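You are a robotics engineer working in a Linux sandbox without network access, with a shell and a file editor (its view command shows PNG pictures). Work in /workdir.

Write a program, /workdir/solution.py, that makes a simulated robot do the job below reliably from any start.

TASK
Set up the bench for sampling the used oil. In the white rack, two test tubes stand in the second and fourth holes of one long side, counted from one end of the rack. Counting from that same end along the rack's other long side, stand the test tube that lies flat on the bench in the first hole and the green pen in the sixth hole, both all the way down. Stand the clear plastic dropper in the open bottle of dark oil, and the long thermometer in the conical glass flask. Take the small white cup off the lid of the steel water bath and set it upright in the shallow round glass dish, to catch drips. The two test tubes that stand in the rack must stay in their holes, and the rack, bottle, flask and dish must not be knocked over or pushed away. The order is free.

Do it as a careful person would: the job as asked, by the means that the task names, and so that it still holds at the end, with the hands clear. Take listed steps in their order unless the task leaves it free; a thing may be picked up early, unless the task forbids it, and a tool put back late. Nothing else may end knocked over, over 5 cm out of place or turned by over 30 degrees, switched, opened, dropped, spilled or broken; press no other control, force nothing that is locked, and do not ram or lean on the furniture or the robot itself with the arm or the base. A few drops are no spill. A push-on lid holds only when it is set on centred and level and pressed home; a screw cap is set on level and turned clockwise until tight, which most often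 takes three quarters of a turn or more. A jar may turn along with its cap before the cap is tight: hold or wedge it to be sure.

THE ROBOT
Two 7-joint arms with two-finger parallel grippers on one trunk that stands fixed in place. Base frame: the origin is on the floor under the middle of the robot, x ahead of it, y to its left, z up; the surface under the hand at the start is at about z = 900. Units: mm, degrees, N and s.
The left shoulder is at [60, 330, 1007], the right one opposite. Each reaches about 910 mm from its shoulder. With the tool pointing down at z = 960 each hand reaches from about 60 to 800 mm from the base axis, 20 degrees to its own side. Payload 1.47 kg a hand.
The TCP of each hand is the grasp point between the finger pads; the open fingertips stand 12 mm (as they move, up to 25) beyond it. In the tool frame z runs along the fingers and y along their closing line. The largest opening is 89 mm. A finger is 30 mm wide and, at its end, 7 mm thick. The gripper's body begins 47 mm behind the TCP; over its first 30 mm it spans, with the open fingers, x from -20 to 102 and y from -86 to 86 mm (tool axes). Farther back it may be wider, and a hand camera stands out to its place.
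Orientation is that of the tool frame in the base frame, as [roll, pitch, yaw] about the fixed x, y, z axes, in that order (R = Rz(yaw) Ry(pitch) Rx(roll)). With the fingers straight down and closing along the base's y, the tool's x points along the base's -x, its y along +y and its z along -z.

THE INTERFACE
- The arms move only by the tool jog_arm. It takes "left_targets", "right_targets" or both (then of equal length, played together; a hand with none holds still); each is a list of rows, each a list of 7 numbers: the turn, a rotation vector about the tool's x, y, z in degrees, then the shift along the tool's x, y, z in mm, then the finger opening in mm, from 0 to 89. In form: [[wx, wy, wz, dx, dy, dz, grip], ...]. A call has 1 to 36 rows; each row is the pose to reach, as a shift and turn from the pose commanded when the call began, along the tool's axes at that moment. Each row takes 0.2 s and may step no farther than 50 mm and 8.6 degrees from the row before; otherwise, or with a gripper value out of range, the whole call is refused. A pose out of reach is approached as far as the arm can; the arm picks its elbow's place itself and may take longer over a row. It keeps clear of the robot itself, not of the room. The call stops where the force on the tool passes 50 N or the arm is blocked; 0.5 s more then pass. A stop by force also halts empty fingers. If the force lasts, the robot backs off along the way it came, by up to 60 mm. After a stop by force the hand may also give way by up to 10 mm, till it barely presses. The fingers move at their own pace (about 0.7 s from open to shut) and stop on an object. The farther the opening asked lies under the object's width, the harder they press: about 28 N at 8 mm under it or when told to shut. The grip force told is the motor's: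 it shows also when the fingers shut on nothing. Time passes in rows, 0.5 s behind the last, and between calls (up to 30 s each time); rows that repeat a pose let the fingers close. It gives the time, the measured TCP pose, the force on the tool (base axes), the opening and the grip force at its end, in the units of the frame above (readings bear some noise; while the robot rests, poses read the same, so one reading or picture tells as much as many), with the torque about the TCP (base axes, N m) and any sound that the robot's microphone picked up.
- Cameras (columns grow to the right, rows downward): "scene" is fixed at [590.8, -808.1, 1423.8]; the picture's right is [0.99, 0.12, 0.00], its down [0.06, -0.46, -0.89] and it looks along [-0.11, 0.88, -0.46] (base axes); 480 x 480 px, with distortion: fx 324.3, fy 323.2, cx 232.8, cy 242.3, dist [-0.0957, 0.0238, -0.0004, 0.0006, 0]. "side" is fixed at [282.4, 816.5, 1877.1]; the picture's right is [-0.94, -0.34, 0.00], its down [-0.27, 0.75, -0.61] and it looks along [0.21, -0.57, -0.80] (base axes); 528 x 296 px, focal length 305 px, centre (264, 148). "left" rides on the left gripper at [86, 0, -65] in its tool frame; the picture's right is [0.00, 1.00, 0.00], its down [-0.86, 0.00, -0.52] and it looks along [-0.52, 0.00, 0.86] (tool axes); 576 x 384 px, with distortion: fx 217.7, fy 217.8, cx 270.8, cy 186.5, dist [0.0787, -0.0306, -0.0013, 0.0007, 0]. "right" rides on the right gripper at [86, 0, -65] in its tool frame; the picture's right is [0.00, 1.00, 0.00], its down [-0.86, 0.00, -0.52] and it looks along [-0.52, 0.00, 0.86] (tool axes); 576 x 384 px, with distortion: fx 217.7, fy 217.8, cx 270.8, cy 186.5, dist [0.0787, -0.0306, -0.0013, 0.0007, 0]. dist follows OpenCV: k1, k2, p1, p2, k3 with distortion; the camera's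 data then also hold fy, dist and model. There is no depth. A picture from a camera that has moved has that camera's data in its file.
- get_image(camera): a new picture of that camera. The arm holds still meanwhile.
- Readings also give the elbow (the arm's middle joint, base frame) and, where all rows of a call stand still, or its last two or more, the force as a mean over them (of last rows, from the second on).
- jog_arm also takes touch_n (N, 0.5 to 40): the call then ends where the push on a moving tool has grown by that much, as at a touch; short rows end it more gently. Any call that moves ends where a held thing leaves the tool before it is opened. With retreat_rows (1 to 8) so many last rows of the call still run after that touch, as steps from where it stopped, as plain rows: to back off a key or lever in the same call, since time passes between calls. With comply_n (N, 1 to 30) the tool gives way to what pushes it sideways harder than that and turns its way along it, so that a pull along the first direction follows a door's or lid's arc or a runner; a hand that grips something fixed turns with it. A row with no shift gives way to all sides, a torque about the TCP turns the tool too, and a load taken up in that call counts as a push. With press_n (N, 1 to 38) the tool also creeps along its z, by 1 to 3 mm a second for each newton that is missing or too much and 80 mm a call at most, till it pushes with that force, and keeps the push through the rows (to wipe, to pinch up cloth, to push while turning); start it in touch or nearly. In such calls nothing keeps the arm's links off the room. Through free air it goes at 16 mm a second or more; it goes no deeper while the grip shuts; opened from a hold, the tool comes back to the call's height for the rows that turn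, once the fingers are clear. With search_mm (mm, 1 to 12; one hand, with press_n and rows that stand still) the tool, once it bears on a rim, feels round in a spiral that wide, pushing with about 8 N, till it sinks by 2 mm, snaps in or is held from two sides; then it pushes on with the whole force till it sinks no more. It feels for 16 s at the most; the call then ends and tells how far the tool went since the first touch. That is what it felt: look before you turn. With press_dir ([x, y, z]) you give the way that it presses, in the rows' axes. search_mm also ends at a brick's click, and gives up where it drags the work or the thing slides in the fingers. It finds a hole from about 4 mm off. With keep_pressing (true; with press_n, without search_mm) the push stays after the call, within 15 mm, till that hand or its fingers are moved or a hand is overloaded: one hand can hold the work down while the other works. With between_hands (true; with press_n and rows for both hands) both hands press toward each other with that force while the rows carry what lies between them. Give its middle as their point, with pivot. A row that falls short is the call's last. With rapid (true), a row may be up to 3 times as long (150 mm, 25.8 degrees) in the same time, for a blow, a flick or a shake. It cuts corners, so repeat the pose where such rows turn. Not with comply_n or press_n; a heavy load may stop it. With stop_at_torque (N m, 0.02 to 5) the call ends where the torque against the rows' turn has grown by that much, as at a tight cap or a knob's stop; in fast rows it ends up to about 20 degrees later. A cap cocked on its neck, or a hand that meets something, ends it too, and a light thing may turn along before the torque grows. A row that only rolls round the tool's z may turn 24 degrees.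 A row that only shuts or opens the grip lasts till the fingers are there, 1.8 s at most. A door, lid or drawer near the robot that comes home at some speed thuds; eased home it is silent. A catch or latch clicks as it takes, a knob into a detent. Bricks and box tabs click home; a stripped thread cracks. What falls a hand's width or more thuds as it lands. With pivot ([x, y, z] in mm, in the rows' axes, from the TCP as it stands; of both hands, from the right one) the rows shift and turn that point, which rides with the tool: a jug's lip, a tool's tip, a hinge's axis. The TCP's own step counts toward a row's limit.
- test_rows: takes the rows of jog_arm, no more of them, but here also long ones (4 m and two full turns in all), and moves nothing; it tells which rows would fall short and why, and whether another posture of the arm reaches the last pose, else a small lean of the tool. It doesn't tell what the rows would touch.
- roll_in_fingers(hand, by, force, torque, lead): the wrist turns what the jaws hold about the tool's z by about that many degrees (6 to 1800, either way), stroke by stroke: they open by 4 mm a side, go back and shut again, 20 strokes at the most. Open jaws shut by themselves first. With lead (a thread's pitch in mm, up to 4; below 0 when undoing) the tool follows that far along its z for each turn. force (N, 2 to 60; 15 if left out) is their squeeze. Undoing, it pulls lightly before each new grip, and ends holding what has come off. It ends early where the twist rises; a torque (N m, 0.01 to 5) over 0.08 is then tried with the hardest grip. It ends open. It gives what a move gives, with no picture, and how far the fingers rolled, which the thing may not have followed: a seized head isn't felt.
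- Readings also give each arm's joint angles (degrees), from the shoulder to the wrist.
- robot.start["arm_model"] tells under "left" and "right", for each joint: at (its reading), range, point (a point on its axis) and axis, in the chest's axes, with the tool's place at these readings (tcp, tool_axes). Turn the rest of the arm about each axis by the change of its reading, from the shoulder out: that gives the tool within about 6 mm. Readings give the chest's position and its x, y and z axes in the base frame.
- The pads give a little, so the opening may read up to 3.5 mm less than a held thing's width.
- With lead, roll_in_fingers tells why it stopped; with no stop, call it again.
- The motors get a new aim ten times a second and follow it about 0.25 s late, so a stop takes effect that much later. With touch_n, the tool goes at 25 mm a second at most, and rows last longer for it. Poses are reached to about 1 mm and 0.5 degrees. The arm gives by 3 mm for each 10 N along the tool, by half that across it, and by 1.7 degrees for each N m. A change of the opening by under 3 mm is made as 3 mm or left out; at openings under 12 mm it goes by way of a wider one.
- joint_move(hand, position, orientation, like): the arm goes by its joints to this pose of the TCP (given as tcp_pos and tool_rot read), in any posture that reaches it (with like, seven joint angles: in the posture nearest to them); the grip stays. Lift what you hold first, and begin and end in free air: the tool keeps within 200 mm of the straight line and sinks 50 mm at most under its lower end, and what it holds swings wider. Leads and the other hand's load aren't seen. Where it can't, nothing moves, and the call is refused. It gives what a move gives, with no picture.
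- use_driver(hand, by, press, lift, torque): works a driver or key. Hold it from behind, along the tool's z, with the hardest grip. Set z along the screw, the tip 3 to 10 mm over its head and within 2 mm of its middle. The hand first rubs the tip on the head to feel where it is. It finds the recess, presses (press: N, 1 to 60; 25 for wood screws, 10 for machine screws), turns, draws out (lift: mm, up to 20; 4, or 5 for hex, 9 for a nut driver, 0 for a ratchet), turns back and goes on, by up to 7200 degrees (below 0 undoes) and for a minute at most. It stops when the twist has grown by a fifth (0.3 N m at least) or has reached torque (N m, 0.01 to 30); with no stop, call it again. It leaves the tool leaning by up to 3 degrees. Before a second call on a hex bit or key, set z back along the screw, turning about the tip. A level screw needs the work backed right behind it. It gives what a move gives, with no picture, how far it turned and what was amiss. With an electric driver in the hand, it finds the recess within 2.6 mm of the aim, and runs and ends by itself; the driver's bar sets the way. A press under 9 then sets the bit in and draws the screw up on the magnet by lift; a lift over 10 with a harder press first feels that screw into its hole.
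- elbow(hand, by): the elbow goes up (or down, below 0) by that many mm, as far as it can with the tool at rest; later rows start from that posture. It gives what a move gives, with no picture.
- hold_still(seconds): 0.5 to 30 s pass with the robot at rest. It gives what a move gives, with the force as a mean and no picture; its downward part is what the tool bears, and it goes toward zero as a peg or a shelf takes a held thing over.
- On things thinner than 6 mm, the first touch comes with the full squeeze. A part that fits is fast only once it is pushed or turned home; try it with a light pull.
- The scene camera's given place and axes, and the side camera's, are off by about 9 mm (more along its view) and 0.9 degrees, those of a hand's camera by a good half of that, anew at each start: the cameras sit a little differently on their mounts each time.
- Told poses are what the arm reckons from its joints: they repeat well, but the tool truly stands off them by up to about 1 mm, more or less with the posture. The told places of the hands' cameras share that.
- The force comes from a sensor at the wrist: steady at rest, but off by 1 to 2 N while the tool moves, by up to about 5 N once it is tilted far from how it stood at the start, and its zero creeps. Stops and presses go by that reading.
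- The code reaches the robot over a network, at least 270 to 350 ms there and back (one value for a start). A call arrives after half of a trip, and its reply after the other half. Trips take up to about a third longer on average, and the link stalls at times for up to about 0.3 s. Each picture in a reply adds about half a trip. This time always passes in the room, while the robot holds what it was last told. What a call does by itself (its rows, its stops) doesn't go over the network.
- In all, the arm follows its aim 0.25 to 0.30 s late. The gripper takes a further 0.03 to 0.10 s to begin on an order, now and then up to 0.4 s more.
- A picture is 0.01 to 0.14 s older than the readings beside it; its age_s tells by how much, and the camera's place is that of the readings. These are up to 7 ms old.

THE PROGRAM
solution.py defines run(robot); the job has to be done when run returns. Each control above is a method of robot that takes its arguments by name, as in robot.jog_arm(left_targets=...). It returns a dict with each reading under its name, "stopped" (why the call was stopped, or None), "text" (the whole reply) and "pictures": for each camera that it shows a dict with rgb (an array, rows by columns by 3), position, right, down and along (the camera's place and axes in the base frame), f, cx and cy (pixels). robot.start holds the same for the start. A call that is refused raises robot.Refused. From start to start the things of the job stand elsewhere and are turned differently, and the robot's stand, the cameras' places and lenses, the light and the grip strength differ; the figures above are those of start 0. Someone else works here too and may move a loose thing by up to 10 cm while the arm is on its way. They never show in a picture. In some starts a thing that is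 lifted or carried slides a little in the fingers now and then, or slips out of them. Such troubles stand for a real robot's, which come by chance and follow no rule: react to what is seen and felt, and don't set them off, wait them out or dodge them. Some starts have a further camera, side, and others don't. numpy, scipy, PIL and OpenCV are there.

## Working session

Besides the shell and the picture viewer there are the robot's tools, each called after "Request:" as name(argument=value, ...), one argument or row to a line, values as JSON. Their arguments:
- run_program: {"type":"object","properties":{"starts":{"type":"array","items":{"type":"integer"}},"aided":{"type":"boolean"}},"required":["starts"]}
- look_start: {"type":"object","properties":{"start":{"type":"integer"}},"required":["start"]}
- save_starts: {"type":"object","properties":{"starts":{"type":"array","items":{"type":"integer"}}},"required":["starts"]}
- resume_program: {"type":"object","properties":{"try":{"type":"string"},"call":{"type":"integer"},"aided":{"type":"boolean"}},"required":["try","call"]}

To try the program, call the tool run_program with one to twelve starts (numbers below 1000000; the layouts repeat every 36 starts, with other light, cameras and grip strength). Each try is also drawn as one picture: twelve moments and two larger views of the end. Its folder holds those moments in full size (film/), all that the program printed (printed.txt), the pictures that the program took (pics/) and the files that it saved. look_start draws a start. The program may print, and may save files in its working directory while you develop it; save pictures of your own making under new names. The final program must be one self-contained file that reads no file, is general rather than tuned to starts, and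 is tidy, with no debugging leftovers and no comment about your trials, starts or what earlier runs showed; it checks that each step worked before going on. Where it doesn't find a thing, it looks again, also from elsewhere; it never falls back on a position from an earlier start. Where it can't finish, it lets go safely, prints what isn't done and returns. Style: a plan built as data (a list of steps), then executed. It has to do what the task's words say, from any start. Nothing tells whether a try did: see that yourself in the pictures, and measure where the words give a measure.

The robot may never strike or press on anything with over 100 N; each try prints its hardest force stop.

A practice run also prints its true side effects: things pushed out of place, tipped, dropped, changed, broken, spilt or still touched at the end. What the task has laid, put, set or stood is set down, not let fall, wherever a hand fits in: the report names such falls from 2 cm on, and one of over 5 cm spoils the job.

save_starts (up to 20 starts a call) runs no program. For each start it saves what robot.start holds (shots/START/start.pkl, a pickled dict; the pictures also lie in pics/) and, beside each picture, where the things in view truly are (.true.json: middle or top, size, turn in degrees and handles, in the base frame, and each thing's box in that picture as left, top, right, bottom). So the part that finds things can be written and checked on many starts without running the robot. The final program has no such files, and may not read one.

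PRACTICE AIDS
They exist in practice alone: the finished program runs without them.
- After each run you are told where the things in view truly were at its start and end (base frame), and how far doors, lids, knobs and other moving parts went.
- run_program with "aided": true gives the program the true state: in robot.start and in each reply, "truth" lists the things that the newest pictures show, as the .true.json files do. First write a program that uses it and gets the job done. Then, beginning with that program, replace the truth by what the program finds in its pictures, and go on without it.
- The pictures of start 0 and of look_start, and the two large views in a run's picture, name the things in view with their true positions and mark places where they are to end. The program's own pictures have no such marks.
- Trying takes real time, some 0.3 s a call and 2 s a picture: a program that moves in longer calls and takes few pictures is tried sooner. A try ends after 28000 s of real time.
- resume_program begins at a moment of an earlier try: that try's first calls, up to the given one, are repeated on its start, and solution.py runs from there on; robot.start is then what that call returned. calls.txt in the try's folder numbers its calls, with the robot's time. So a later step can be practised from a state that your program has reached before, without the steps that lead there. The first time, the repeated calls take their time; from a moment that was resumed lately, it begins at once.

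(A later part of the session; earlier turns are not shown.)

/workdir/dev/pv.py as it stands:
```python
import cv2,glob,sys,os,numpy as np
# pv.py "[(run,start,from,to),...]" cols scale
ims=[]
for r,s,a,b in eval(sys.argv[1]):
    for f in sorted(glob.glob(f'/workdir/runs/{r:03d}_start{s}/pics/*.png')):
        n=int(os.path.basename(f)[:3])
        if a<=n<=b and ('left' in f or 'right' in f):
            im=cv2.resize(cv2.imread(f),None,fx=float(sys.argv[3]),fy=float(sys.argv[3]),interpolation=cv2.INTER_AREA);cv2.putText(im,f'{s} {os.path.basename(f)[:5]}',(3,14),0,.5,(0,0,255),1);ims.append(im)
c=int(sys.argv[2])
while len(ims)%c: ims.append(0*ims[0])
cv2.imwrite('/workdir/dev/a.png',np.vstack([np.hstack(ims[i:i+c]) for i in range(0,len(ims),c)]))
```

Request:
run_program(
  starts=[514,516,517,518,519,520,521,522,523,524,525,526],
)

```text
start 514: the program ran to its end; ended at 507 s after 277 calls; force stops 0; side effects: none; picture: runs/027_start514/film.png
truly, at the start (base frame, mm): pen middle [586.0, -127.0, 905.0], turned 122.0 degrees; rk top [812.0, -89.0, 904.0], turned -23.0 degrees; dropper middle [446.0, -329.0, 907.0], turned 96.0 degrees; used engine oil bottle middle [607.0, -330.0, 966.0], turned 151.0 degrees; lab thermometer middle [399.0, 7.0, 905.0], turned 97.0 degrees; conical flask middle [939.0, -280.0, 972.0], turned -167.0 degrees; test tube middle [480.0, 192.0, 908.0], turned -61.0 degrees; rk top [673.0, -31.0, 904.0], turned -23.0 degrees; small white cup middle [620.0, 635.0, 1198.0], turned -90.0 degrees; petri dish middle [459.0, 392.0, 907.0], turned 10.0 degrees; test tube middle [709.0, -14.0, 979.0], turned -149.0 degrees; test tube middle [765.0, -38.0, 979.0], turned -149.0 degrees; warming bath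 return hose middle [723.0, 330.0, 1283.0]; steel bath lid middle [615.0, 460.0, 1207.0], turned -90.0 degrees
truly, at the end (base frame, mm): pen middle [805.0, -92.0, 975.0], turned 4.0 degrees; rk top [812.0, -89.0, 904.0], turned -23.0 degrees; dropper middle [604.0, -328.0, 981.0], turned -24.0 degrees; used engine oil bottle middle [607.0, -330.0, 966.0], turned 151.0 degrees; lab thermometer middle [929.0, -277.0, 1047.0], turned 160.0 degrees; conical flask middle [939.0, -280.0, 972.0], turned -167.0 degrees; test tube middle [669.0, -34.0, 979.0], turned -165.0 degrees; rk top [673.0, -30.0, 904.0], turned -23.0 degrees; small white cup middle [457.0, 392.0, 915.0], turned 165.0 degrees; petri dish middle [459.0, 392.0, 907.0], turned 10.0 degrees; test tube middle [709.0, -14.0, 979.0], turned -148.0 degrees; test tube middle [765.0, -37.0, 979.0], turned -149.0 degrees
truly, parts that move: centrifuge speed knob turns from 0 (shut) to 270 (open) degrees: 0 at the start, 0 to 0 on the way, 0 at the end; centrifuge lid turns from 0 (shut) to 100 (open) degrees: -0 at the start, -0 to -0 on the way, -0 at the end; centrifuge power button slides from 0 (shut) to 2 (open) mm: -0 at the start, -0 to -0 on the way, -0 at the end; warming bath socket flap turns from 0 (shut) to 115 (open) degrees: 28.3 at the start, 28.3 to 28.3 on the way, 28.3 at the end; warming bath switch turns from -10 (shut) to 10 (open) degrees: 10 at the start, 10 to 10 on the way, 10 at the end; warming bath temperature knob turns from 0 (shut) to 270 (open) degrees: 98 at the start, 98 to 98 on the way, 98 at the end; rotameter valve turns from 0 (shut) to 270 (open) degrees: 0 at the start, 0 to 0 on the way, 0 at the end; centre boss thumb screw turns from 0 (shut) to 180 (open) degrees: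 -0 at the start, -0 to -0 on the way, -0 at the end

start 516: the program ran to its end; ended at 568 s after 302 calls; force stops 0; side effects: none; picture: runs/027_start516/film.png
truly, at the start (base frame, mm): pen middle [588.0, -188.0, 905.0], turned 151.0 degrees; rk top [730.0, -198.0, 904.0], turned -98.0 degrees; dropper middle [423.0, -332.0, 907.0], turned -16.0 degrees; used engine oil bottle middle [655.0, -323.0, 966.0], turned 135.0 degrees; lab thermometer middle [445.0, 53.0, 905.0], turned 98.0 degrees; conical flask middle [867.0, -293.0, 972.0], turned 6.0 degrees; test tube middle [517.0, 85.0, 908.0], turned -99.0 degrees; rk top [750.0, -48.0, 904.0], turned -98.0 degrees; small white cup middle [620.0, 635.0, 1198.0], turned -90.0 degrees; petri dish middle [413.0, 433.0, 907.0], turned -26.0 degrees; test tube middle [775.0, -79.0, 979.0], turned 136.0 degrees; test tube middle [767.0, -138.0, 979.0], turned 136.0 degrees; warming bath return hose middle [723.0, 330.0, 1283.0]; steel bath lid middle [615.0, 460.0, 1207.0], turned -90.0 degrees
truly, at the end (base frame, mm): pen middle [736.0, -192.0, 974.0], turned -163.0 degrees; rk top [730.0, -198.0, 904.0], turned -98.0 degrees; dropper middle [654.0, -324.0, 981.0], turned 41.0 degrees; used engine oil bottle middle [655.0, -323.0, 966.0], turned 135.0 degrees; lab thermometer middle [875.0, -300.0, 1053.0], turned -42.0 degrees; conical flask middle [867.0, -293.0, 972.0], turned 6.0 degrees; test tube middle [748.0, -46.0, 979.0], turned -11.0 degrees; rk top [750.0, -48.0, 904.0], turned -98.0 degrees; small white cup middle [412.0, 433.0, 915.0], turned 134.0 degrees; petri dish middle [413.0, 433.0, 907.0], turned -26.0 degrees; test tube middle [775.0, -79.0, 979.0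], turned 136.0 degrees; test tube middle [767.0, -138.0, 979.0], turned 136.0 degrees
truly, parts that move: warming bath socket flap turns from 0 (shut) to 115 (open) degrees: 28.3 at the start, 28.3 to 28.3 on the way, 28.3 at the end; warming bath switch turns from -10 (shut) to 10 (open) degrees: 10 at the start, 10 to 10 on the way, 10 at the end; warming bath temperature knob turns from 0 (shut) to 270 (open) degrees: 98 at the start, 98 to 98 on the way, 98 at the end; rotameter valve turns from 0 (shut) to 270 (open) degrees: 0 at the start, 0 to 0 on the way, 0 at the end; air pump knob turns from 0 (shut) to 270 (open) degrees: 0 at the start, 0 to 0 on the way, 0 at the end; centrifuge speed knob turns from 0 (shut) to 270 (open) degrees: 0 at the start, 0 to 0 on the way, 0 at the end; centrifuge lid turns from 0 (shut) to 100 (open) degrees: -0 at the start, -0 to -0 on the way, -0 at the end; centrifuge power button slides from 0 (shut) to 2 (open) mm: -0 at the start, -0 to -0 on the way, -0 at the end

start 517: the program ran to its end; ended at 523 s after 297 calls; force stops 0; side effects: none; picture: runs/027_start517/film.png
truly, at the start (base frame, mm): pen middle [579.0, -279.0, 905.0], turned -173.0 degrees; rk top [800.0, -115.0, 904.0], turned -24.0 degrees; dropper middle [517.0, -198.0, 907.0], turned 31.0 degrees; used engine oil bottle middle [872.0, -208.0, 966.0], turned -71.0 degrees; lab thermometer middle [420.0, 34.0, 905.0], turned -85.0 degrees; conical flask middle [715.0, -293.0, 972.0], turned -103.0 degrees; test tube middle [521.0, -5.0, 908.0], turned 97.0 degrees; rk top [661.0, -55.0, 904.0], turned -24.0 degrees; small white cup middle [620.0, 685.0, 1198.0], turned -90.0 degrees; petri dish middle [405.0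, 430.0, 907.0], turned -119.0 degrees; test tube middle [698.0, -39.0, 979.0], turned -150.0 degrees; test tube middle [753.0, -63.0, 979.0], turned -150.0 degrees
truly, at the end (base frame, mm): pen middle [797.0, -108.0, 974.0], turned -92.0 degrees; rk top [800.0, -115.0, 904.0], turned -24.0 degrees; dropper middle [868.0, -209.0, 981.0], turned 26.0 degrees; used engine oil bottle middle [872.0, -208.0, 966.0], turned -71.0 degrees; lab thermometer middle [704.0, -292.0, 1054.0], turned -179.0 degrees; conical flask middle [715.0, -293.0, 972.0], turned -103.0 degrees; test tube middle [657.0, -58.0, 979.0], turned -143.0 degrees; rk top [661.0, -55.0, 904.0], turned -24.0 degrees; small white cup middle [403.0, 430.0, 915.0], turned 134.0 degrees; petri dish middle [405.0, 430.0, 907.0], turned -119.0 degrees; test tube middle [698.0, -39.0, 979.0], turned -150.0 degrees; test tube middle [753.0, -63.0, 979.0], turned -150.0 degrees
truly, parts that move: rotameter valve turns from 0 (shut) to 270 (open) degrees: 0 at the start, 0 to 0 on the way, 0 at the end; air pump knob turns from 0 (shut) to 270 (open) degrees: 0 at the start, 0 to 0 on the way, 0 at the end; centrifuge speed knob turns from 0 (shut) to 270 (open) degrees: 0 at the start, 0 to 0 on the way, 0 at the end; centrifuge lid turns from 0 (shut) to 100 (open) degrees: -0 at the start, -0 to -0 on the way, -0 at the end; centrifuge power button slides from 0 (shut) to 2 (open) mm: -0 at the start, -0 to -0 on the way, -0 at the end; warming bath socket flap turns from 0 (shut) to 115 (open) degrees: 28.3 at the start, 28.3 to 28.3 on the way, 28.3 at the end; warming bath switch turns from -10 (shut) to 10 (open) degrees: 10 at the start, 10 to 10 on the way, 10 at the end; centre boss thumb screw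 turns from 0 (shut) to 180 (open) degrees: -0 at the start, -0 to -0 on the way, -0 at the end

start 518: the program ran to its end; ended at 506 s after 284 calls; force stops 0; side effects: none; picture: runs/027_start518/film.png
truly, at the start (base frame, mm): pen middle [746.0, -338.0, 905.0], turned 0.0 degrees; rk top [630.0, -175.0, 904.0], turned -109.0 degrees; dropper middle [425.0, -432.0, 907.0], turned -37.0 degrees; used engine oil bottle middle [750.0, -412.0, 966.0], turned -176.0 degrees; lab thermometer middle [480.0, -231.0, 905.0], turned -56.0 degrees; conical flask middle [945.0, -263.0, 972.0], turned -30.0 degrees; test tube middle [576.0, 104.0, 908.0], turned -116.0 degrees; rk top [680.0, -33.0, 904.0], turned -109.0 degrees; small white cup middle [620.0, 585.0, 1198.0], turned -90.0 degrees; petri dish middle [443.0, 390.0, 907.0], turned -33.0 degrees; test tube middle [698.0, -67.0, 979.0], turned 125.0 degrees; test tube middle [678.0, -124.0, 979.0], turned 125.0 degrees; warming bath return hose middle [723.0, 280.0, 1283.0]; test tube rack middle [670.0, -109.0, 937.0], turned -109.0 degrees; steel bath lid middle [615.0, 410.0, 1207.0], turned -90.0 degrees
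truly, at the end (base frame, mm): pen middle [626.0, -169.0, 969.0], turned -58.0 degrees; rk top [630.0, -175.0, 904.0], turned -109.0 degrees; dropper middle [748.0, -409.0, 981.0], turned -45.0 degrees; used engine oil bottle middle [750.0, -412.0, 966.0], turned -176.0 degrees; lab thermometer middle [934.0, -263.0, 1047.0], turned -173.0 degrees; conical flask middle [945.0, -263.0, 972.0], turned -30.0 degrees; test tube middle [674.0, -34.0, 979.0], turned -139.0 degrees; rk top [680.0, -33.0, 904.0], turned -109.0 degrees; small white cup middle [442.0, 392.0, 915.0], turned 149.0 degrees; petri dish middle [443.0, 390.0, 907.0], turned -33.0 degrees; test tube middle [698.0, -67.0, 979.0], turned 125.0 degrees; test tube middle [678.0, -124.0, 979.0], turned 125.0 degrees
truly, parts that move: air pump knob turns from 0 (shut) to 270 (open) degrees: 0 at the start, 0 to 0 on the way, 0 at the end; centrifuge lid turns from 0 (shut) to 100 (open) degrees: -0 at the start, -0 to -0 on the way, -0 at the end; centrifuge speed knob turns from 0 (shut) to 270 (open) degrees: 0 at the start, 0 to 0 on the way, 0 at the end; warming bath socket flap turns from 0 (shut) to 115 (open) degrees: 28.3 at the start, 28.3 to 28.3 on the way, 28.3 at the end; spare socket flap turns from 0 (shut) to 115 (open) degrees: -0 at the start, -0 to -0 on the way, -0 at the end; centrifuge power button slides from 0 (shut) to 2 (open) mm: -0 at the start, -0 to -0 on the way, -0 at the end; warming bath switch turns from -10 (shut) to 10 (open) degrees: 10 at the start, 10 to 10 on the way, 10 at the end; rotameter valve turns from 0 (shut) to 270 (open) degrees: 0 at the start, 0 to 0 on the way, 0 at the end

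start 519: the program ran to its end; ended at 497 s after 271 calls; force stops 0; side effects: none; picture: runs/027_start519/film.png
truly, at the start (base frame, mm): pen middle [532.0, 110.0, 905.0], turned 176.0 degrees; rk top [685.0, 473.0, 904.0], turned -74.0 degrees; dropper middle [602.0, 163.0, 907.0], turned -36.0 degrees; used engine oil bottle middle [637.0, 344.0, 966.0], turned 145.0 degrees; lab thermometer middle [332.0, 292.0, 905.0], turned 180.0 degrees; conical flask middle [801.0, 110.0, 972.0], turned 91.0 degrees; test tube middle [530.0, 526.0, 908.0], turned -49.0 degrees; rk top [645.0, 618.0, 904.0], turned -74.0 degrees; small white cup middle [60.0, 816.0, 1198.0], turned -45.0 degrees; petri dish middle [66.0, 542.0, 907.0], turned 82.0 degrees; test tube middle [680.0, 600.0, 979.0], turned 160.0 degrees; test tube middle [696.0, 542.0, 979.0], turned 160.0 degrees; warming bath return hose middle [348.0, 674.0, 1283.0]; steel bath lid middle [180.0, 689.0, 1207.0], turned -45.0 degrees
truly, at the end (base frame, mm): pen middle [677.0, 477.0, 974.0], turned -41.0 degrees; rk top [685.0, 473.0, 904.0], turned -74.0 degrees; dropper middle [635.0, 344.0, 981.0], turned 26.0 degrees; used engine oil bottle middle [637.0, 344.0, 966.0], turned 145.0 degrees; lab thermometer middle [807.0, 119.0, 1053.0], turned 56.0 degrees; conical flask middle [801.0, 110.0, 972.0], turned 91.0 degrees; test tube middle [643.0, 620.0, 979.0], turned 96.0 degrees; rk top [645.0, 618.0, 904.0], turned -74.0 degrees; small white cup middle [64.0, 543.0, 915.0], turned 179.0 degrees; petri dish middle [66.0, 542.0, 907.0], turned 82.0 degrees; test tube middle [680.0, 600.0, 979.0], turned 160.0 degrees; test tube middle [696.0, 542.0, 979.0], turned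 160.0 degrees; steel bath lid middle [180.0, 689.0, 1207.0], turned -45.0 degrees; warming bath return hose middle [348.0, 674.0, 1283.0]; rotameter valve middle [5.0, 858.0, 1288.0], turned to 0.0 degrees (shut 0.0, open 270.0)
truly, parts that move: centrifuge lid turns from 0 (shut) to 100 (open) degrees: -0 at the start, -0 to -0 on the way, -0 at the end; warming bath socket flap turns from 0 (shut) to 115 (open) degrees: 28.3 at the start, 28.3 to 28.3 on the way, 28.3 at the end; rotameter valve turns from 0 (shut) to 270 (open) degrees: 0 at the start, 0 to 0 on the way, 0 at the end; air pump knob turns from 0 (shut) to 270 (open) degrees: 0 at the start, 0 to 0 on the way, 0 at the end; centrifuge speed knob turns from 0 (shut) to 270 (open) degrees: 0 at the start, 0 to 0 on the way, 0 at the end; centrifuge power button slides from 0 (shut) to 2 (open) mm: -0 at the start, -0 to -0 on the way, -0 at the end; spare socket flap turns from 0 (shut) to 115 (open) degrees: -0 at the start, -0 to -0 on the way, -0 at the end; warming bath switch turns from -10 (shut) to 10 (open) degrees: 10 at the start, 10 to 10 on the way, 10 at the end

start 520: the program ran to its end; ended at 738 s after 394 calls; force stops 0; side effects: none; picture: runs/027_start520/film.png
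truly, at the start (base frame, mm): pen middle [597.0, 313.0, 905.0], turned -116.0 degrees; rk top [783.0, 496.0, 904.0], turned -56.0 degrees; dropper middle [499.0, 239.0, 907.0], turned -66.0 degrees; used engine oil bottle middle [754.0, 251.0, 966.0], turned 107.0 degrees; lab thermometer middle [377.0, 180.0, 905.0], turned 151.0 degrees; conical flask middle [796.0, 385.0, 972.0], turned 48.0 degrees; test tube middle [487.0, 562.0, 908.0], turned 137.0 degrees; rk top [698.0, 621.0, 904.0], turned -56.0 degrees; small white cup middle [-11.0, 887.0, 1198.0], turned -45.0 degrees; petri dish middle [240.0, 442.0, 907.0], turned 66.0 degrees; test tube middle [737.0, 615.0, 979.0], turned 178.0 degrees; test tube middle [771.0, 565.0, 979.0], turned 178.0 degrees
truly, at the end (base frame, mm): pen middle [779.0, 489.0, 975.0], turned 75.0 degrees; rk top [783.0, 496.0, 904.0], turned -56.0 degrees; dropper middle [750.0, 251.0, 981.0], turned 14.0 degrees; used engine oil bottle middle [754.0, 251.0, 966.0], turned 107.0 degrees; lab thermometer middle [788.0, 393.0, 1054.0], turned 127.0 degrees; conical flask middle [796.0, 385.0, 972.0], turned 48.0 degrees; test tube middle [692.0, 620.0, 979.0], turned -154.0 degrees; rk top [698.0, 621.0, 904.0], turned -56.0 degrees; small white cup middle [241.0, 439.0, 915.0], turned -16.0 degrees; petri dish middle [240.0, 442.0, 907.0], turned 66.0 degrees; test tube middle [737.0, 615.0, 979.0], turned 178.0 degrees; test tube middle [771.0, 565.0, 979.0], turned 179.0 degrees; warming bath return hose middle [277.0, 745.0, 1283.0]; steel bath lid middle [109.0, 760.0, 1207.0], turned -45.0 degrees
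truly, parts that move: warming bath socket flap turns from 0 (shut) to 115 (open) degrees: 28.3 at the start, 28.3 to 28.3 on the way, 28.3 at the end; spare socket flap turns from 0 (shut) to 115 (open) degrees: -0 at the start, -0 to -0 on the way, -0 at the end; centrifuge lid turns from 0 (shut) to 100 (open) degrees: -0 at the start, -0 to -0 on the way, -0 at the end; centrifuge speed knob turns from 0 (shut) to 270 (open) degrees: 0 at the start, 0 to 0 on the way, 0 at the end; rotameter valve turns from 0 (shut) to 270 (open) degrees: 0 at the start, 0 to 0 on the way, 0 at the end; air pump knob turns from 0 (shut) to 270 (open) degrees: 0 at the start, 0 to 0 on the way, 0 at the end; warming bath switch turns from -10 (shut) to 10 (open) degrees: 10 at the start, 10 to 10 on the way, 10 at the end; warming bath set key slides from 0 (shut) to 2 (open) mm: -0 at the start, -0 to -0 on the way, -0 at the end

start 521: the program ran to its end; ended at 563 s after 302 calls; force stops 0; side effects: none; picture: runs/027_start521/film.png
truly, at the start (base frame, mm): pen middle [669.0, -340.0, 905.0], turned -62.0 degrees; rk top [709.0, -164.0, 904.0], turned -110.0 degrees; dropper middle [636.0, -181.0, 907.0], turned -98.0 degrees; used engine oil bottle middle [546.0, -355.0, 966.0], turned -54.0 degrees; lab thermometer middle [458.0, -157.0, 905.0], turned 116.0 degrees; conical flask middle [889.0, -210.0, 972.0], turned 15.0 degrees; test tube middle [494.0, 94.0, 908.0], turned 180.0 degrees; rk top [761.0, -23.0, 904.0], turned -110.0 degrees; small white cup middle [620.0, 635.0, 1198.0], turned -90.0 degrees; petri dish middle [596.0, 159.0, 907.0], turned 89.0 degrees; test tube middle [779.0, -58.0, 979.0], turned 124.0 degrees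; test tube middle [758.0, -115.0, 979.0], turned 124.0 degrees; warming bath return hose middle [723.0, 330.0, 1283.0]; steel bath lid middle [615.0, 460.0, 1207.0], turned -90.0 degrees; test tube rack middle [750.0, -99.0, 937.0], turned -110.0 degrees
truly, at the end (base frame, mm): pen middle [715.0, -161.0, 974.0], turned -153.0 degrees; rk top [709.0, -164.0, 904.0], turned -110.0 degrees; dropper middle [544.0, -352.0, 981.0], turned -56.0 degrees; used engine oil bottle middle [546.0, -355.0, 966.0], turned -54.0 degrees; lab thermometer middle [900.0, -211.0, 1054.0], turned -1.0 degrees; conical flask middle [889.0, -210.0, 972.0], turned 15.0 degrees; test tube middle [761.0, -20.0, 979.0], turned 45.0 degrees; rk top [761.0, -23.0, 904.0], turned -110.0 degrees; small white cup middle [595.0, 158.0, 915.0], turned -136.0 degrees; petri dish middle [596.0, 159.0, 907.0], turned 89.0 degrees; test tube middle [779.0, -58.0, 979.0], turned 124.0 degrees; test tube middle [758.0, -115.0, 979.0], turned 124.0 degrees
truly, parts that move: warming bath socket flap turns from 0 (shut) to 115 (open) degrees: 28.3 at the start, 28.3 to 28.3 on the way, 28.3 at the end; centrifuge lid turns from 0 (shut) to 100 (open) degrees: -0 at the start, -0 to -0 on the way, -0 at the end; centrifuge speed knob turns from 0 (shut) to 270 (open) degrees: 0 at the start, 0 to 0 on the way, 0 at the end; centrifuge power button slides from 0 (shut) to 2 (open) mm: -0 at the start, -0 to -0 on the way, -0 at the end; rotameter valve turns from 0 (shut) to 270 (open) degrees: 0 at the start, 0 to 0 on the way, 0 at the end; air pump knob turns from 0 (shut) to 270 (open) degrees: 0 at the start, 0 to 0 on the way, 0 at the end; warming bath switch turns from -10 (shut) to 10 (open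) degrees: 10 at the start, 10 to 10 on the way, 10 at the end; centre boss wing screw turns from 0 (shut) to 180 (open) degrees: 0 at the start, 0 to 0 on the way, 0 at the end

start 522: the program ran to its end; ended at 639 s after 345 calls; force stops 0; side effects: none; picture: runs/027_start522/film.png
truly, at the start (base frame, mm): pen middle [535.0, -335.0, 905.0], turned 90.0 degrees; rk top [616.0, -156.0, 904.0], turned -133.0 degrees; dropper middle [456.0, -398.0, 907.0], turned -110.0 degrees; used engine oil bottle middle [591.0, -384.0, 966.0], turned -103.0 degrees; lab thermometer middle [490.0, 24.0, 905.0], turned -105.0 degrees; conical flask middle [859.0, -235.0, 972.0], turned -106.0 degrees; test tube middle [396.0, -5.0, 908.0], turned -107.0 degrees; rk top [719.0, -46.0, 904.0], turned -133.0 degrees; small white cup middle [619.0, 635.0, 1198.0], turned -90.0 degrees; petri dish middle [417.0, 321.0, 907.0], turned -105.0 degrees; test tube middle [722.0, -85.0, 979.0], turned 101.0 degrees; test tube middle [681.0, -129.0, 979.0], turned 101.0 degrees
truly, at the end (base frame, mm): pen middle [607.0, -156.0, 974.0], turned 16.0 degrees; rk top [616.0, -156.0, 904.0], turned -133.0 degrees; dropper middle [591.0, -381.0, 981.0], turned -55.0 degrees; used engine oil bottle middle [591.0, -384.0, 966.0], turned -103.0 degrees; lab thermometer middle [870.0, -232.0, 1054.0], turned 24.0 degrees; conical flask middle [859.0, -235.0, 972.0], turned -106.0 degrees; test tube middle [722.0, -46.0, 979.0], turned -11.0 degrees; rk top [719.0, -46.0, 904.0], turned -133.0 degrees; small white cup middle [417.0, 319.0, 915.0], turned -79.0 degrees; petri dish middle [417.0, 321.0, 907.0], turned -105.0 degrees; test tube middle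 [722.0, -85.0, 979.0], turned 101.0 degrees; test tube middle [681.0, -129.0, 979.0], turned 101.0 degrees
truly, parts that move: warming bath switch turns from -10 (shut) to 10 (open) degrees: 10 at the start, 10 to 10 on the way, 10 at the end; warming bath temperature knob turns from 0 (shut) to 270 (open) degrees: 98 at the start, 98 to 98 on the way, 98 at the end; rotameter valve turns from 0 (shut) to 270 (open) degrees: 0 at the start, 0 to 0 on the way, 0 at the end; air pump knob turns from 0 (shut) to 270 (open) degrees: 0 at the start, 0 to 0 on the way, 0 at the end; centrifuge lid turns from 0 (shut) to 100 (open) degrees: -0 at the start, -0 to -0 on the way, -0 at the end; centrifuge speed knob turns from 0 (shut) to 270 (open) degrees: 0 at the start, 0 to 0 on the way, 0 at the end; centrifuge power button slides from 0 (shut) to 2 (open) mm: -0 at the start, -0 to -0 on the way, -0 at the end; warming bath socket flap turns from 0 (shut) to 115 (open) degrees: 28.3 at the start, 28.3 to 28.3 on the way, 28.3 at the end

start 523: the program ran to its end; ended at 534 s after 288 calls; force stops 0; side effects: none; picture: runs/027_start523/film.png
truly, at the start (base frame, mm): pen middle [514.0, -99.0, 905.0], turned 16.0 degrees; rk top [725.0, -226.0, 904.0], turned -97.0 degrees; dropper middle [515.0, -226.0, 907.0], turned 11.0 degrees; used engine oil bottle middle [624.0, -355.0, 966.0], turned -163.0 degrees; lab thermometer middle [410.0, -103.0, 905.0], turned -93.0 degrees; conical flask middle [757.0, -412.0, 972.0], turned 37.0 degrees; test tube middle [696.0, 75.0, 908.0], turned -96.0 degrees; rk top [743.0, -76.0, 904.0], turned -97.0 degrees; small white cup middle [620.0, 585.0, 1198.0], turned -90.0 degrees; petri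 dish middle [449.0, 203.0, 907.0], turned -98.0 degrees; test tube middle [769.0, -106.0, 979.0], turned 137.0 degrees; test tube middle [761.0, -166.0, 979.0], turned 137.0 degrees
truly, at the end (base frame, mm): pen middle [719.0, -220.0, 974.0], turned -56.0 degrees; rk top [725.0, -226.0, 904.0], turned -97.0 degrees; dropper middle [621.0, -352.0, 981.0], turned -30.0 degrees; used engine oil bottle middle [624.0, -355.0, 966.0], turned -163.0 degrees; lab thermometer middle [766.0, -407.0, 1054.0], turned 25.0 degrees; conical flask middle [757.0, -412.0, 972.0], turned 37.0 degrees; test tube middle [739.0, -74.0, 979.0], turned 129.0 degrees; rk top [743.0, -76.0, 904.0], turned -97.0 degrees; small white cup middle [447.0, 203.0, 915.0], turned -106.0 degrees; petri dish middle [449.0, 203.0, 907.0], turned -98.0 degrees; test tube middle [769.0, -106.0, 979.0], turned 137.0 degrees; test tube middle [761.0, -166.0, 979.0], turned 137.0 degrees
truly, parts that move: rotameter valve turns from 0 (shut) to 270 (open) degrees: 0 at the start, 0 to 0 on the way, 0 at the end; air pump knob turns from 0 (shut) to 270 (open) degrees: 0 at the start, 0 to 0 on the way, 0 at the end; centrifuge speed knob turns from 0 (shut) to 270 (open) degrees: 0 at the start, 0 to 0 on the way, 0 at the end; centrifuge lid turns from 0 (shut) to 100 (open) degrees: -0 at the start, -0 to -0 on the way, -0 at the end; centrifuge power button slides from 0 (shut) to 2 (open) mm: -0 at the start, -0 to -0 on the way, -0 at the end; warming bath socket flap turns from 0 (shut) to 115 (open) degrees: 28.3 at the start, 28.3 to 28.3 on the way, 28.3 at the end; spare socket flap turns from 0 (shut) to 115 (open) degrees: -0 at the start, -0 to -0 on the way, -0 at the end; upper boss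 thumb screw turns from 0 (shut) to 180 (open) degrees: -0 at the start, -0 to -0 on the way, -0 at the end

start 524: the program ran to its end; ended at 700 s after 366 calls; force stops 0; side effects: none; picture: runs/027_start524/film.png
truly, at the start (base frame, mm): pen middle [466.0, 2.0, 905.0], turned -97.0 degrees; rk top [732.0, -26.0, 904.0], turned -71.0 degrees; dropper middle [391.0, -209.0, 907.0], turned 107.0 degrees; used engine oil bottle middle [531.0, -160.0, 966.0], turned 177.0 degrees; lab thermometer middle [270.0, 75.0, 905.0], turned -90.0 degrees; conical flask middle [781.0, -174.0, 972.0], turned 96.0 degrees; test tube middle [444.0, 161.0, 908.0], turned 158.0 degrees; rk top [682.0, 117.0, 904.0], turned -71.0 degrees; small white cup middle [470.0, 785.0, 1198.0], turned -90.0 degrees; petri dish middle [266.0, 623.0, 907.0], turned -123.0 degrees; test tube middle [718.0, 101.0, 979.0], turned 163.0 degrees; test tube middle [738.0, 44.0, 979.0], turned 163.0 degrees; warming bath return hose middle [573.0, 480.0, 1283.0]; steel bath lid middle [465.0, 610.0, 1207.0], turned -90.0 degrees
truly, at the end (base frame, mm): pen middle [738.0, -27.0, 975.0], turned 153.0 degrees; rk top [732.0, -26.0, 904.0], turned -71.0 degrees; dropper middle [529.0, -157.0, 981.0], turned 1.0 degrees; used engine oil bottle middle [531.0, -160.0, 966.0], turned 177.0 degrees; lab thermometer middle [790.0, -180.0, 1054.0], turned -41.0 degrees; conical flask middle [781.0, -174.0, 972.0], turned 96.0 degrees; test tube middle [683.0, 119.0, 979.0], turned 77.0 degrees; rk top [682.0, 117.0, 904.0], turned -71.0 degrees; small white cup middle [264.0, 624.0, 915.0], turned 149.0 degrees; petri dish middle [266.0, 623.0, 907.0], turned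 -123.0 degrees; test tube middle [718.0, 101.0, 979.0], turned 163.0 degrees; test tube middle [738.0, 44.0, 979.0], turned 163.0 degrees
truly, parts that move: centrifuge lid turns from 0 (shut) to 100 (open) degrees: -0 at the start, -0 to -0 on the way, -0 at the end; centrifuge speed knob turns from 0 (shut) to 270 (open) degrees: 0 at the start, 0 to 0 on the way, 0 at the end; centrifuge power button slides from 0 (shut) to 2 (open) mm: -0 at the start, -0 to -0 on the way, -0 at the end; warming bath switch turns from -10 (shut) to 10 (open) degrees: 10 at the start, 10 to 10 on the way, 10 at the end; rotameter valve turns from 0 (shut) to 270 (open) degrees: 0 at the start, 0 to 0 on the way, 0 at the end; air pump knob turns from 0 (shut) to 270 (open) degrees: 0 at the start, 0 to 0 on the way, 0 at the end; warming bath temperature knob turns from 0 (shut) to 270 (open) degrees: 98 at the start, 98 to 98 on the way, 98 at the end; warming bath socket flap turns from 0 (shut) to 115 (open) degrees: 28.3 at the start, 28.3 to 28.3 on the way, 28.3 at the end

start 525: the program ran to its end; ended at 770 s after 364 calls; force stops 0; side effects: none; picture: runs/027_start525/film.png
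truly, at the start (base frame, mm): pen middle [745.0, -510.0, 905.0], turned -109.0 degrees; rk top [642.0, -440.0, 904.0], turned -77.0 degrees; dropper middle [577.0, -702.0, 907.0], turned -78.0 degrees; used engine oil bottle middle [502.0, -669.0, 966.0], turned -107.0 degrees; lab thermometer middle [458.0, -441.0, 905.0], turned 101.0 degrees; conical flask middle [895.0, -443.0, 972.0], turned 43.0 degrees; test tube middle [481.0, -205.0, 908.0], turned 108.0 degrees; rk top [609.0, -293.0, 904.0], turned -77.0 degrees; small white cup middle [619.0, 335.0, 1198.0], turned -90.0 degrees; petri dish middle [413.0, 175.0, 907.0], turned -101.0 degrees; test tube middle [643.0, -313.0, 979.0], turned 157.0 degrees; test tube middle [656.0, -372.0, 979.0], turned 157.0 degrees; steel bath lid middle [615.0, 160.0, 1207.0], turned -90.0 degrees; warming bath return hose middle [723.0, 30.0, 1283.0]
truly, at the end (base frame, mm): pen middle [647.0, -434.0, 975.0], turned -109.0 degrees; rk top [642.0, -440.0, 904.0], turned -77.0 degrees; dropper middle [502.0, -666.0, 981.0], turned -85.0 degrees; used engine oil bottle middle [502.0, -669.0, 966.0], turned -107.0 degrees; lab thermometer middle [783.0, -536.0, 906.0], turned 86.0 degrees; conical flask middle [895.0, -443.0, 972.0], turned 43.0 degrees; test tube middle [602.0, -291.0, 978.0], turned 156.0 degrees; rk top [609.0, -293.0, 904.0], turned -77.0 degrees; small white cup middle [413.0, 173.0, 915.0], turned -85.0 degrees; petri dish middle [413.0, 175.0, 907.0], turned -101.0 degrees; test tube middle [643.0, -313.0, 979.0], turned 156.0 degrees; test tube middle [656.0, -371.0, 979.0], turned 156.0 degrees; air pump knob middle [468.0, 503.0, 1004.0], turned to 0.0 degrees (shut 0.0, open 270.0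)
truly, parts that move: rotameter valve turns from 0 (shut) to 270 (open) degrees: 0 at the start, 0 to 0 on the way, 0 at the end; centre boss thumb screw turns from 0 (shut) to 180 (open) degrees: -0 at the start, -0 to -0 on the way, -0 at the end; air pump knob turns from 0 (shut) to 270 (open) degrees: 0 at the start, 0 to 0 on the way, 0 at the end; centrifuge speed knob turns from 0 (shut) to 270 (open) degrees: 0 at the start, 0 to 0 on the way, 0 at the end; centrifuge lid turns from 0 (shut) to 100 (open) degrees: -0 at the start, -0 to -0 on the way, -0 at the end; centrifuge power button slides from 0 (shut) to 2 (open) mm: -0 at the start, -0 to -0 on the way, -0 at the end; warming bath socket flap turns from 0 (shut) to 115 (open) degrees: 28.3 at the start, 28.3 to 28.3 on the way, 28.3 at the end; spare socket flap turns from 0 (shut) to 115 (open) degrees: -0 at the start, -0 to -0 on the way, -0 at the end
Not done: the thermometer in the flask (there is no way to take the thermometer).

start 526: the program ran to its end; ended at 706 s after 381 calls; force stops 0; side effects: none; picture: runs/027_start526/film.png
truly, at the start (base frame, mm): pen middle [728.0, -44.0, 905.0], turned 173.0 degrees; rk top [771.0, 54.0, 904.0], turned -76.0 degrees; dropper middle [460.0, -171.0, 907.0], turned -145.0 degrees; used engine oil bottle middle [718.0, -131.0, 966.0], turned -18.0 degrees; lab thermometer middle [431.0, 46.0, 905.0], turned 92.0 degrees; conical flask middle [950.0, -232.0, 972.0], turned -108.0 degrees; test tube middle [507.0, 206.0, 908.0], turned 71.0 degrees; rk top [736.0, 200.0, 904.0], turned -76.0 degrees; small white cup middle [620.0, 685.0, 1198.0], turned -90.0 degrees; petri dish middle [436.0, 417.0, 907.0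], turned -123.0 degrees; test tube middle [770.0, 181.0, 979.0], turned 158.0 degrees; test tube middle [784.0, 123.0, 979.0], turned 158.0 degrees
truly, at the end (base frame, mm): pen middle [763.0, 55.0, 975.0], turned 9.0 degrees; rk top [771.0, 54.0, 904.0], turned -76.0 degrees; dropper middle [716.0, -133.0, 981.0], turned 54.0 degrees; used engine oil bottle middle [718.0, -131.0, 966.0], turned -18.0 degrees; lab thermometer middle [939.0, -234.0, 1047.0], turned -173.0 degrees; conical flask middle [950.0, -232.0, 972.0], turned -108.0 degrees; test tube middle [730.0, 199.0, 979.0], turned -170.0 degrees; rk top [736.0, 200.0, 904.0], turned -76.0 degrees; small white cup middle [436.0, 419.0, 915.0], turned 150.0 degrees; petri dish middle [436.0, 417.0, 907.0], turned -123.0 degrees; test tube middle [770.0, 181.0, 979.0], turned 158.0 degrees; test tube middle [784.0, 123.0, 979.0], turned 158.0 degrees
truly, parts that move: warming bath socket flap turns from 0 (shut) to 115 (open) degrees: 28.3 at the start, 28.3 to 28.3 on the way, 28.3 at the end; rotameter valve turns from 0 (shut) to 270 (open) degrees: 0 at the start, 0 to 0 on the way, 0 at the end; air pump knob turns from 0 (shut) to 270 (open) degrees: 0 at the start, 0 to 0 on the way, 0 at the end; centrifuge speed knob turns from 0 (shut) to 270 (open) degrees: 0 at the start, 0 to 0 on the way, 0 at the end; centrifuge power button slides from 0 (shut) to 2 (open) mm: -0 at the start, -0 to -0 on the way, -0 at the end; centrifuge lid turns from 0 (shut) to 100 (open) degrees: -0 at the start, -0 to -0 on the way, -0 at the end; warming bath switch turns from -10 (shut) to 10 (open) degrees: 10 at the start, 10 to 10 on the way, 10 at the end; warming bath temperature knob turns from 0 (shut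) to 270 (open) degrees: 98 at the start, 98 to 98 on the way, 98 at the end
```

```bash
cd /workdir; for d in runs/027_*; do echo "$d $(grep hold_still $d/calls.txt | tr '\n' ';')"; done; paste <(grep get_image runs/027_start525/calls.txt | cut -d' ' -f1) <(ls runs/027_start525/pics | grep png | grep -v ^000) | tail -26 | tr '\n' ' '; n=$(grep hold_still runs/027_start525/calls.txt | tail -1 | cut -d' ' -f1); sed -n "$((n-22)),$((n+6))p" runs/027_start525/calls.txt | tr '\n' ';'; python dev/pv.py "[(27,525,300,500)]" 5 0.6
```

```text
runs/027_start514 
runs/027_start516 
runs/027_start517 
runs/027_start518 
runs/027_start519 
runs/027_start520 266 522.0 s hold_still;
runs/027_start521 
runs/027_start522 169 319.6 s hold_still;
runs/027_start523 
runs/027_start524 
runs/027_start525 317 585.0 s hold_still;
runs/027_start526 194 375.2 s hold_still;
206	242_right.png 208	244_right.png 229	267_right.png 231	269_right.png 241	279_right.png 245	284_right.png 253	293_right.png 261	301_left.png 264	304_left.png 266	306_left.png 277	318_left.png 284	325_left.png 293	335_left.png 301	343_right.png 308	351_right.png 310	353_right.png 322	366_right.png 325	369_right.png 333	378_right.png 335	380_right.png 340	386_right.png 344	390_right.png 348	395_right.png 352	399_right.png 356	403_right.png 360	408_right.png 295 539.9 s joint_move;296 541.4 s joint_move;297 543.8 s joint_move;298 545.2 s joint_move;299 546.7 s joint_move;300 548.2 s joint_move;301 548.5 s get_image;302 559.0 s jog_arm;303 560.8 s joint_move;304 562.5 s joint_move;305 564.2 s joint_move;306 566.0 s joint_move;307 567.8 s joint_move;308 568.1 s get_image;309 570.4 s jog_arm;310 570.8 s get_image;311 572.1 s jog_arm;312 574.0 s jog_arm;313 575.9 s jog_arm;314 578.4 s jog_arm;315 581.1 s joint_move;316 583.2 s joint_move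;317 585.0 s hold_still;318 586.9 s jog_arm;319 588.4 s joint_move;320 589.9 s joint_move;321 592.1 s joint_move;322 592.4 s get_image;323 594.2 s joint_move;
```

View /workdir/dev/a.png

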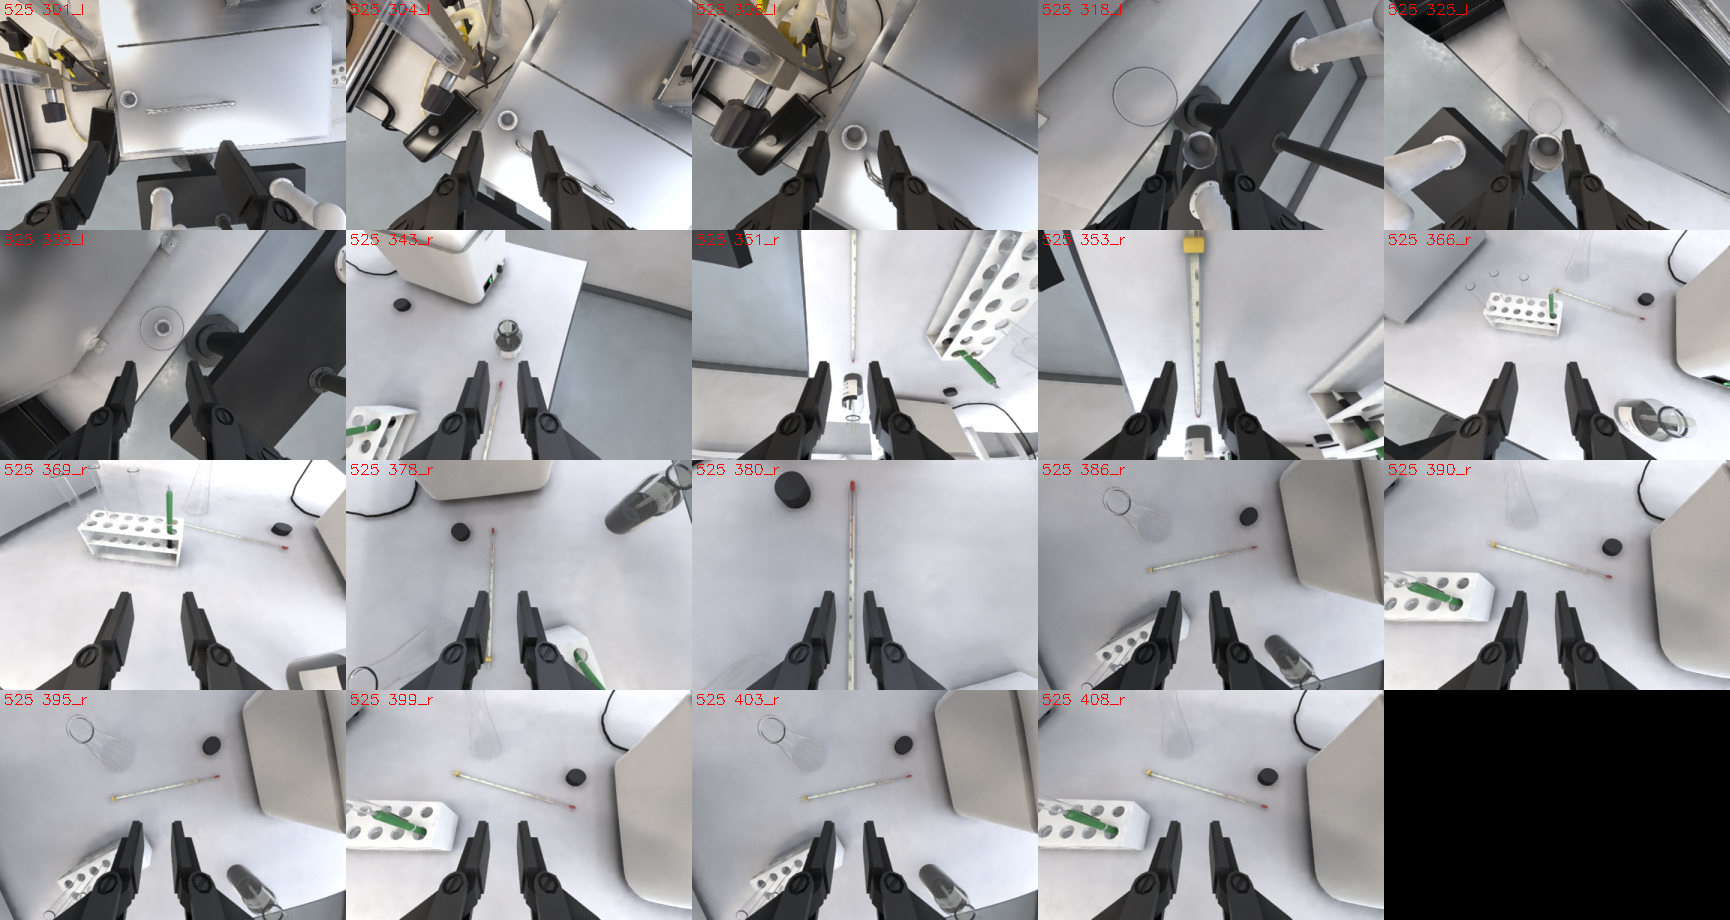

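```bash
cd /workdir; sed -n '/^def clear_ways/,/^@dataclass/p;/^def release_opening/,/^@dataclass/p' solution.py; sed -n '/^# -* ways for the hand/,/^def clear_ways/p' solution.py; sed -n 1,30p parts/p5_things.py; cat dev/x1.py | head -50; sed -n '/^def posture_cost/,/^# ---/p' solution.py
```

```text
def clear_ways(ways, solids, opening, least, ample=25.0, load=None):
    """The ways on which the hand keeps clear of the solids, with a tight pass added to their cost."""
    spheres = hand_spheres(opening) if load is None else np.concatenate([hand_spheres(opening), load])
    kept = []
    for cost, corners, *rest in ways:
        if gap(placed(np.array(corners), spheres), solids).min() > least:
            room = gap(placed(np.array(along(corners, 12.0)), spheres), solids).min()
            if room > least:
                kept.append((cost + 0.8 * max(ample - room, 0.0), corners, *rest))
    return kept


@dataclass(frozen=True)
def release_opening(name):
    return 2 * RODS[name].radius + (30.0 if name == 'thermometer' else 11.0)


def grasp_ways(bench, hand, name, rod, grasp):
    """Ways down to a lying rod."""
    opening = grasp.opening(name)
    tool = grasp.tool(rod, opening)
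    solids = bench.solids((name, 'bench'))
    if (gap(placed(tool[None], BODY_SPHERES), bench.furniture['bench']) < 8
            or gap(placed(tool[None], hand_spheres(opening)), solids) < 3):
        return []
    inward = unit((SHOULDER[hand] - tool[:3, 3]) * [1, 1, 0])
    low = shifted(tool, 30 * UP)
    ways = [(cost, [shifted(tool, rise * UP + pull * inward), low, tool], grasp) for cost, rise, pull in HOVERS]
    load = rod_spheres(name, grasp.held(name, rod))
    least = min(gap(rod_spheres(name, rod), solids) - 2, 0.0)  # it may be lying against something
    ways = [way for way in ways if gap(placed(np.array(along(way[1][:2])), load), solids).min() > least]
    return clear_ways(ways, solids, opening, 3.0, 15.0)


def free_spots(bench, name):
    """Places to lay a rod down, well on the bench and clear of all else, with their costs, the cheapest first."""
    kind, solids = RODS[name], bench.solids((name, 'bench'))
    now, yaw = bench.places.get(name), bearing(bench.frame[:3, 0])
    spots = [lying(name, apply(bench.frame, [x, y, 0]), yaw + direction)
             for x, y, direction in product(range(360, 661, 50), range(-420, 421, 60), range(0, 360, 30))]
    lines = np.array([spot.at(np.linspace(0, kind.length, 9)) for spot in spots])
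    room = gap(np.concatenate([lines, np.full(lines.shape[:2] + (1,), kind.radius)], 2), solids)
    inland = bench.local(lines)[..., 0].min(1) - BENCH_EDGE
    cost = 0.1 * np.maximum(70 - room, 0) + 0.15 * np.maximum(90 - inland, 0)
    if now is not None:
        cost += np.linalg.norm(lines[:, 4] - now.at(kind.length / 2), axis=1) / 70
    return [(cost[i], spots[i]) for i in np.argsort(cost) if room[i] > 22 and inland[i] > 35]


def upright(held, azimuth, lean=0.0):
    """The tool's rotation that stands a held rod up, the fingers toward the azimuth, and the rod's direction."""
    ahead = heading(float(azimuth))
    axis = UP * np.cos(np.radians(lean)) - ahead * np.sin(np.radians(lean))
    ahead = unit(ahead - axis * (ahead @ axis))
    fingers = unit(UP - held.axis * held.axis[2])
    return tool_axes(axis, ahead) @ tool_axes(held.axis, fingers).T, axis


def insertion(bench, name, into, held, azimuth, lean):
    """The tool's poses above the mouth, as far down as rod and rim allow, and drawn back.

    Also gives how far the rod is left to fall; below zero, how much lower the fingers could go."""
    mouth, floor = bench.mouth(name, into)
    rotation, axis = upright(held, azimuth, lean)
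    above, down = (pose(rotation, mouth + axis * (z - mouth[2]) / axis[2] - rotation @ held.foot)
                   for z in (CARRY_Z, floor))
    corners = apply(down, [[x, 0, TIP] for x in (-FINGER_HALF_WIDTH, FINGER_HALF_WIDTH)])
    fall = mouth[2] + RIM_ROOM - corners[:, 2].min()
    down = shifted(down, max(fall, 0.0) * axis)
    away = unit(heading(float(azimuth)) * [1, 1, 0] + UP * min(rotation[2, 2], 0.0))
    return above, down, shifted(down, -RODS[name].back * away), fall


def insertion_ways(bench, hand, name, into, held):
    mouth = bench.mouth(name, into)[0]
    straight = bearing(mouth - SHOULDER[hand])
    ways = []
    for lean in (0.0, 10.0) if into == 'flask' else (0.0,):
        for off in (*range(-108, -40, 12), *range(-42, 43, 6), *range(48, 109, 12)):
            above, down, back, fall = insertion(bench, name, into, held, straight + off, lean)
            if fall < 12:
                corners = [above, down, back, shifted(back, 60 * UP)]
                ways.append((abs(off) / 25 + lean / 2 + max(fall, 0.0) / 2, corners, (straight + off, lean)))
    load, solids = rod_spheres(name, held), bench.solids((name,))
    ways = [way for way in ways if gap(placed(way[1][1][None], BODY_SPHERES), solids) > 4
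            and gap(placed(way[1][0][None], load), solids) > 10]
    return clear_ways(ways, bench.solids((name, into)), release_opening(name), 1.0, 20.0)


CUP_OPENING = 44.0


@dataclass(frozen=True)
# ---------------------------------------------------------------- ways for the hand: (cost, corners, details)

TIP = fingertip(20.0)
FINGER_HALF_WIDTH = 15.0
TIP_ROOM = 0.8
RIM_ROOM = 3.0  # fingers that open inside a mouth would take the vessel along
HOVERS = ((0, 165, 0), (2, 165, 45), (3, 120, 0), (5, 120, 60), (8, 165, 110))  # cost, height, way toward the shoulder
CARRY_Z = 1082.0  # the lowest part of a carried thing stays above this, over all that stands on the bench


def clear_ways(ways, solids, opening, least, ample=25.0, load=None):
# ---------------------------------------------------------------- the furniture and the things

# The fixed furniture, in the bench's frame (x away from its front edge, y to the left), which find_bench gives.
BENCH_EDGE = 319.0
BATH = ((455, 297, 900), (920, 720, 1187))
FURNITURE_BOXES = {
    'bench': [((BENCH_EDGE - 9, -760, 780), (1300, 1600, 900))],
    'bath': [BATH],
    'centrifuge': [((575, -690, 900), (900, -395, 1082))],
    'others': [((690, 330, 1187), (890, 510, 1370)),
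               ((900, -800, 1430), (1300, 1600, 1520)), ((1100, -800, 900), (1300, 1600, 1450)),
               ((310, 770, 900), (570, 945, 1005)), ((630, 775, 900), (900, 960, 1700)),
               ((310, 1080, 900), (1200, 1600, 1700))],
}
FURNITURE_RODS = (  # the lid's handle, the apparatus beside the bath, and the bath's leads
    ((547, 653, 1187), (547, 652, 1214), 5), ((547, 652, 1214), (547, 641, 1223), 5),
    ((547, 641, 1223), (547, 502, 1223), 5), ((547, 502, 1223), (547, 498, 1187), 6),
    ((556, 752, 1288), (600, 754, 1288), 16), ((604, 754, 1280), (608, 754, 1560), 17),
    ((604, 760, 1275), (625, 830, 1160), 22), ((603, 758, 1102), (680, 840, 1110), 12),
    ((608, 754, 1410), (600, 1200, 1480), 25),
    ((705, 453, 1307), (655, 361, 1302), 14), ((655, 361, 1302), (700, 340, 1187), 16),
    ((740, 330, 1310), (860, 190, 1050), 25), ((860, 190, 1050), (960, 100, 1050), 25),
    ((960, 100, 1050), (1060, 20, 1250), 25),
)
LID_Z = 1187.0


def on_lid(point):
    return point[2] > LID_Z - 20

from lg import *
def show(r,a,b,name):
    C=calls(r)
    for i in range(a-1,b):
        n,k,rd,T,dt=C[i]
        if 'time' not in rd: print(i+1,n,rd);continue
        h=k.get('hand') or ('left' if 'left_targets' in k else 'right')
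        if n=='get_image': h=k['camera']
        t=[(np.round(t['centre']).tolist(),t.get('tilt')) for t in (T or []) if NAMES.get(t['name'],t['name'])==name]
        print(i+1,n[:5],h[0],'t%.1f'%rd['time'],np.round(rd[h+'_tcp_pos']).tolist(),np.round(rd[h+'_tool_rot']).tolist(),rd[h+'_gripper_width'],rd[h+'_finger_force'],np.round(rd[h+'_joint angles']).astype(int).tolist(),t,(rd.get('stopped') or '')[:30],rd.get('sound') or '')
if __name__=='__main__':
    show(sys.argv[1],int(sys.argv[2]),int(sys.argv[3]),sys.argv[4])
def posture_cost(joints, now):
    """Grows with the way from the present posture and with how contorted the arm is."""
    contortion = np.maximum(np.abs(joints - EASY_POSTURE) - EASY_RANGE, 0).sum(-1)
    wrist_bent_back = np.maximum(10 - joints[..., 5], 0)
    return sweep(joints - now) / 200 + contortion / 12 + wrist_bent_back / 4


def tightness(room, margin):
    return 0.4 * np.maximum(65 - room, 0) + 0.6 * np.maximum(22 - margin, 0)


# ---------------------------------------------------------------- pictures
```

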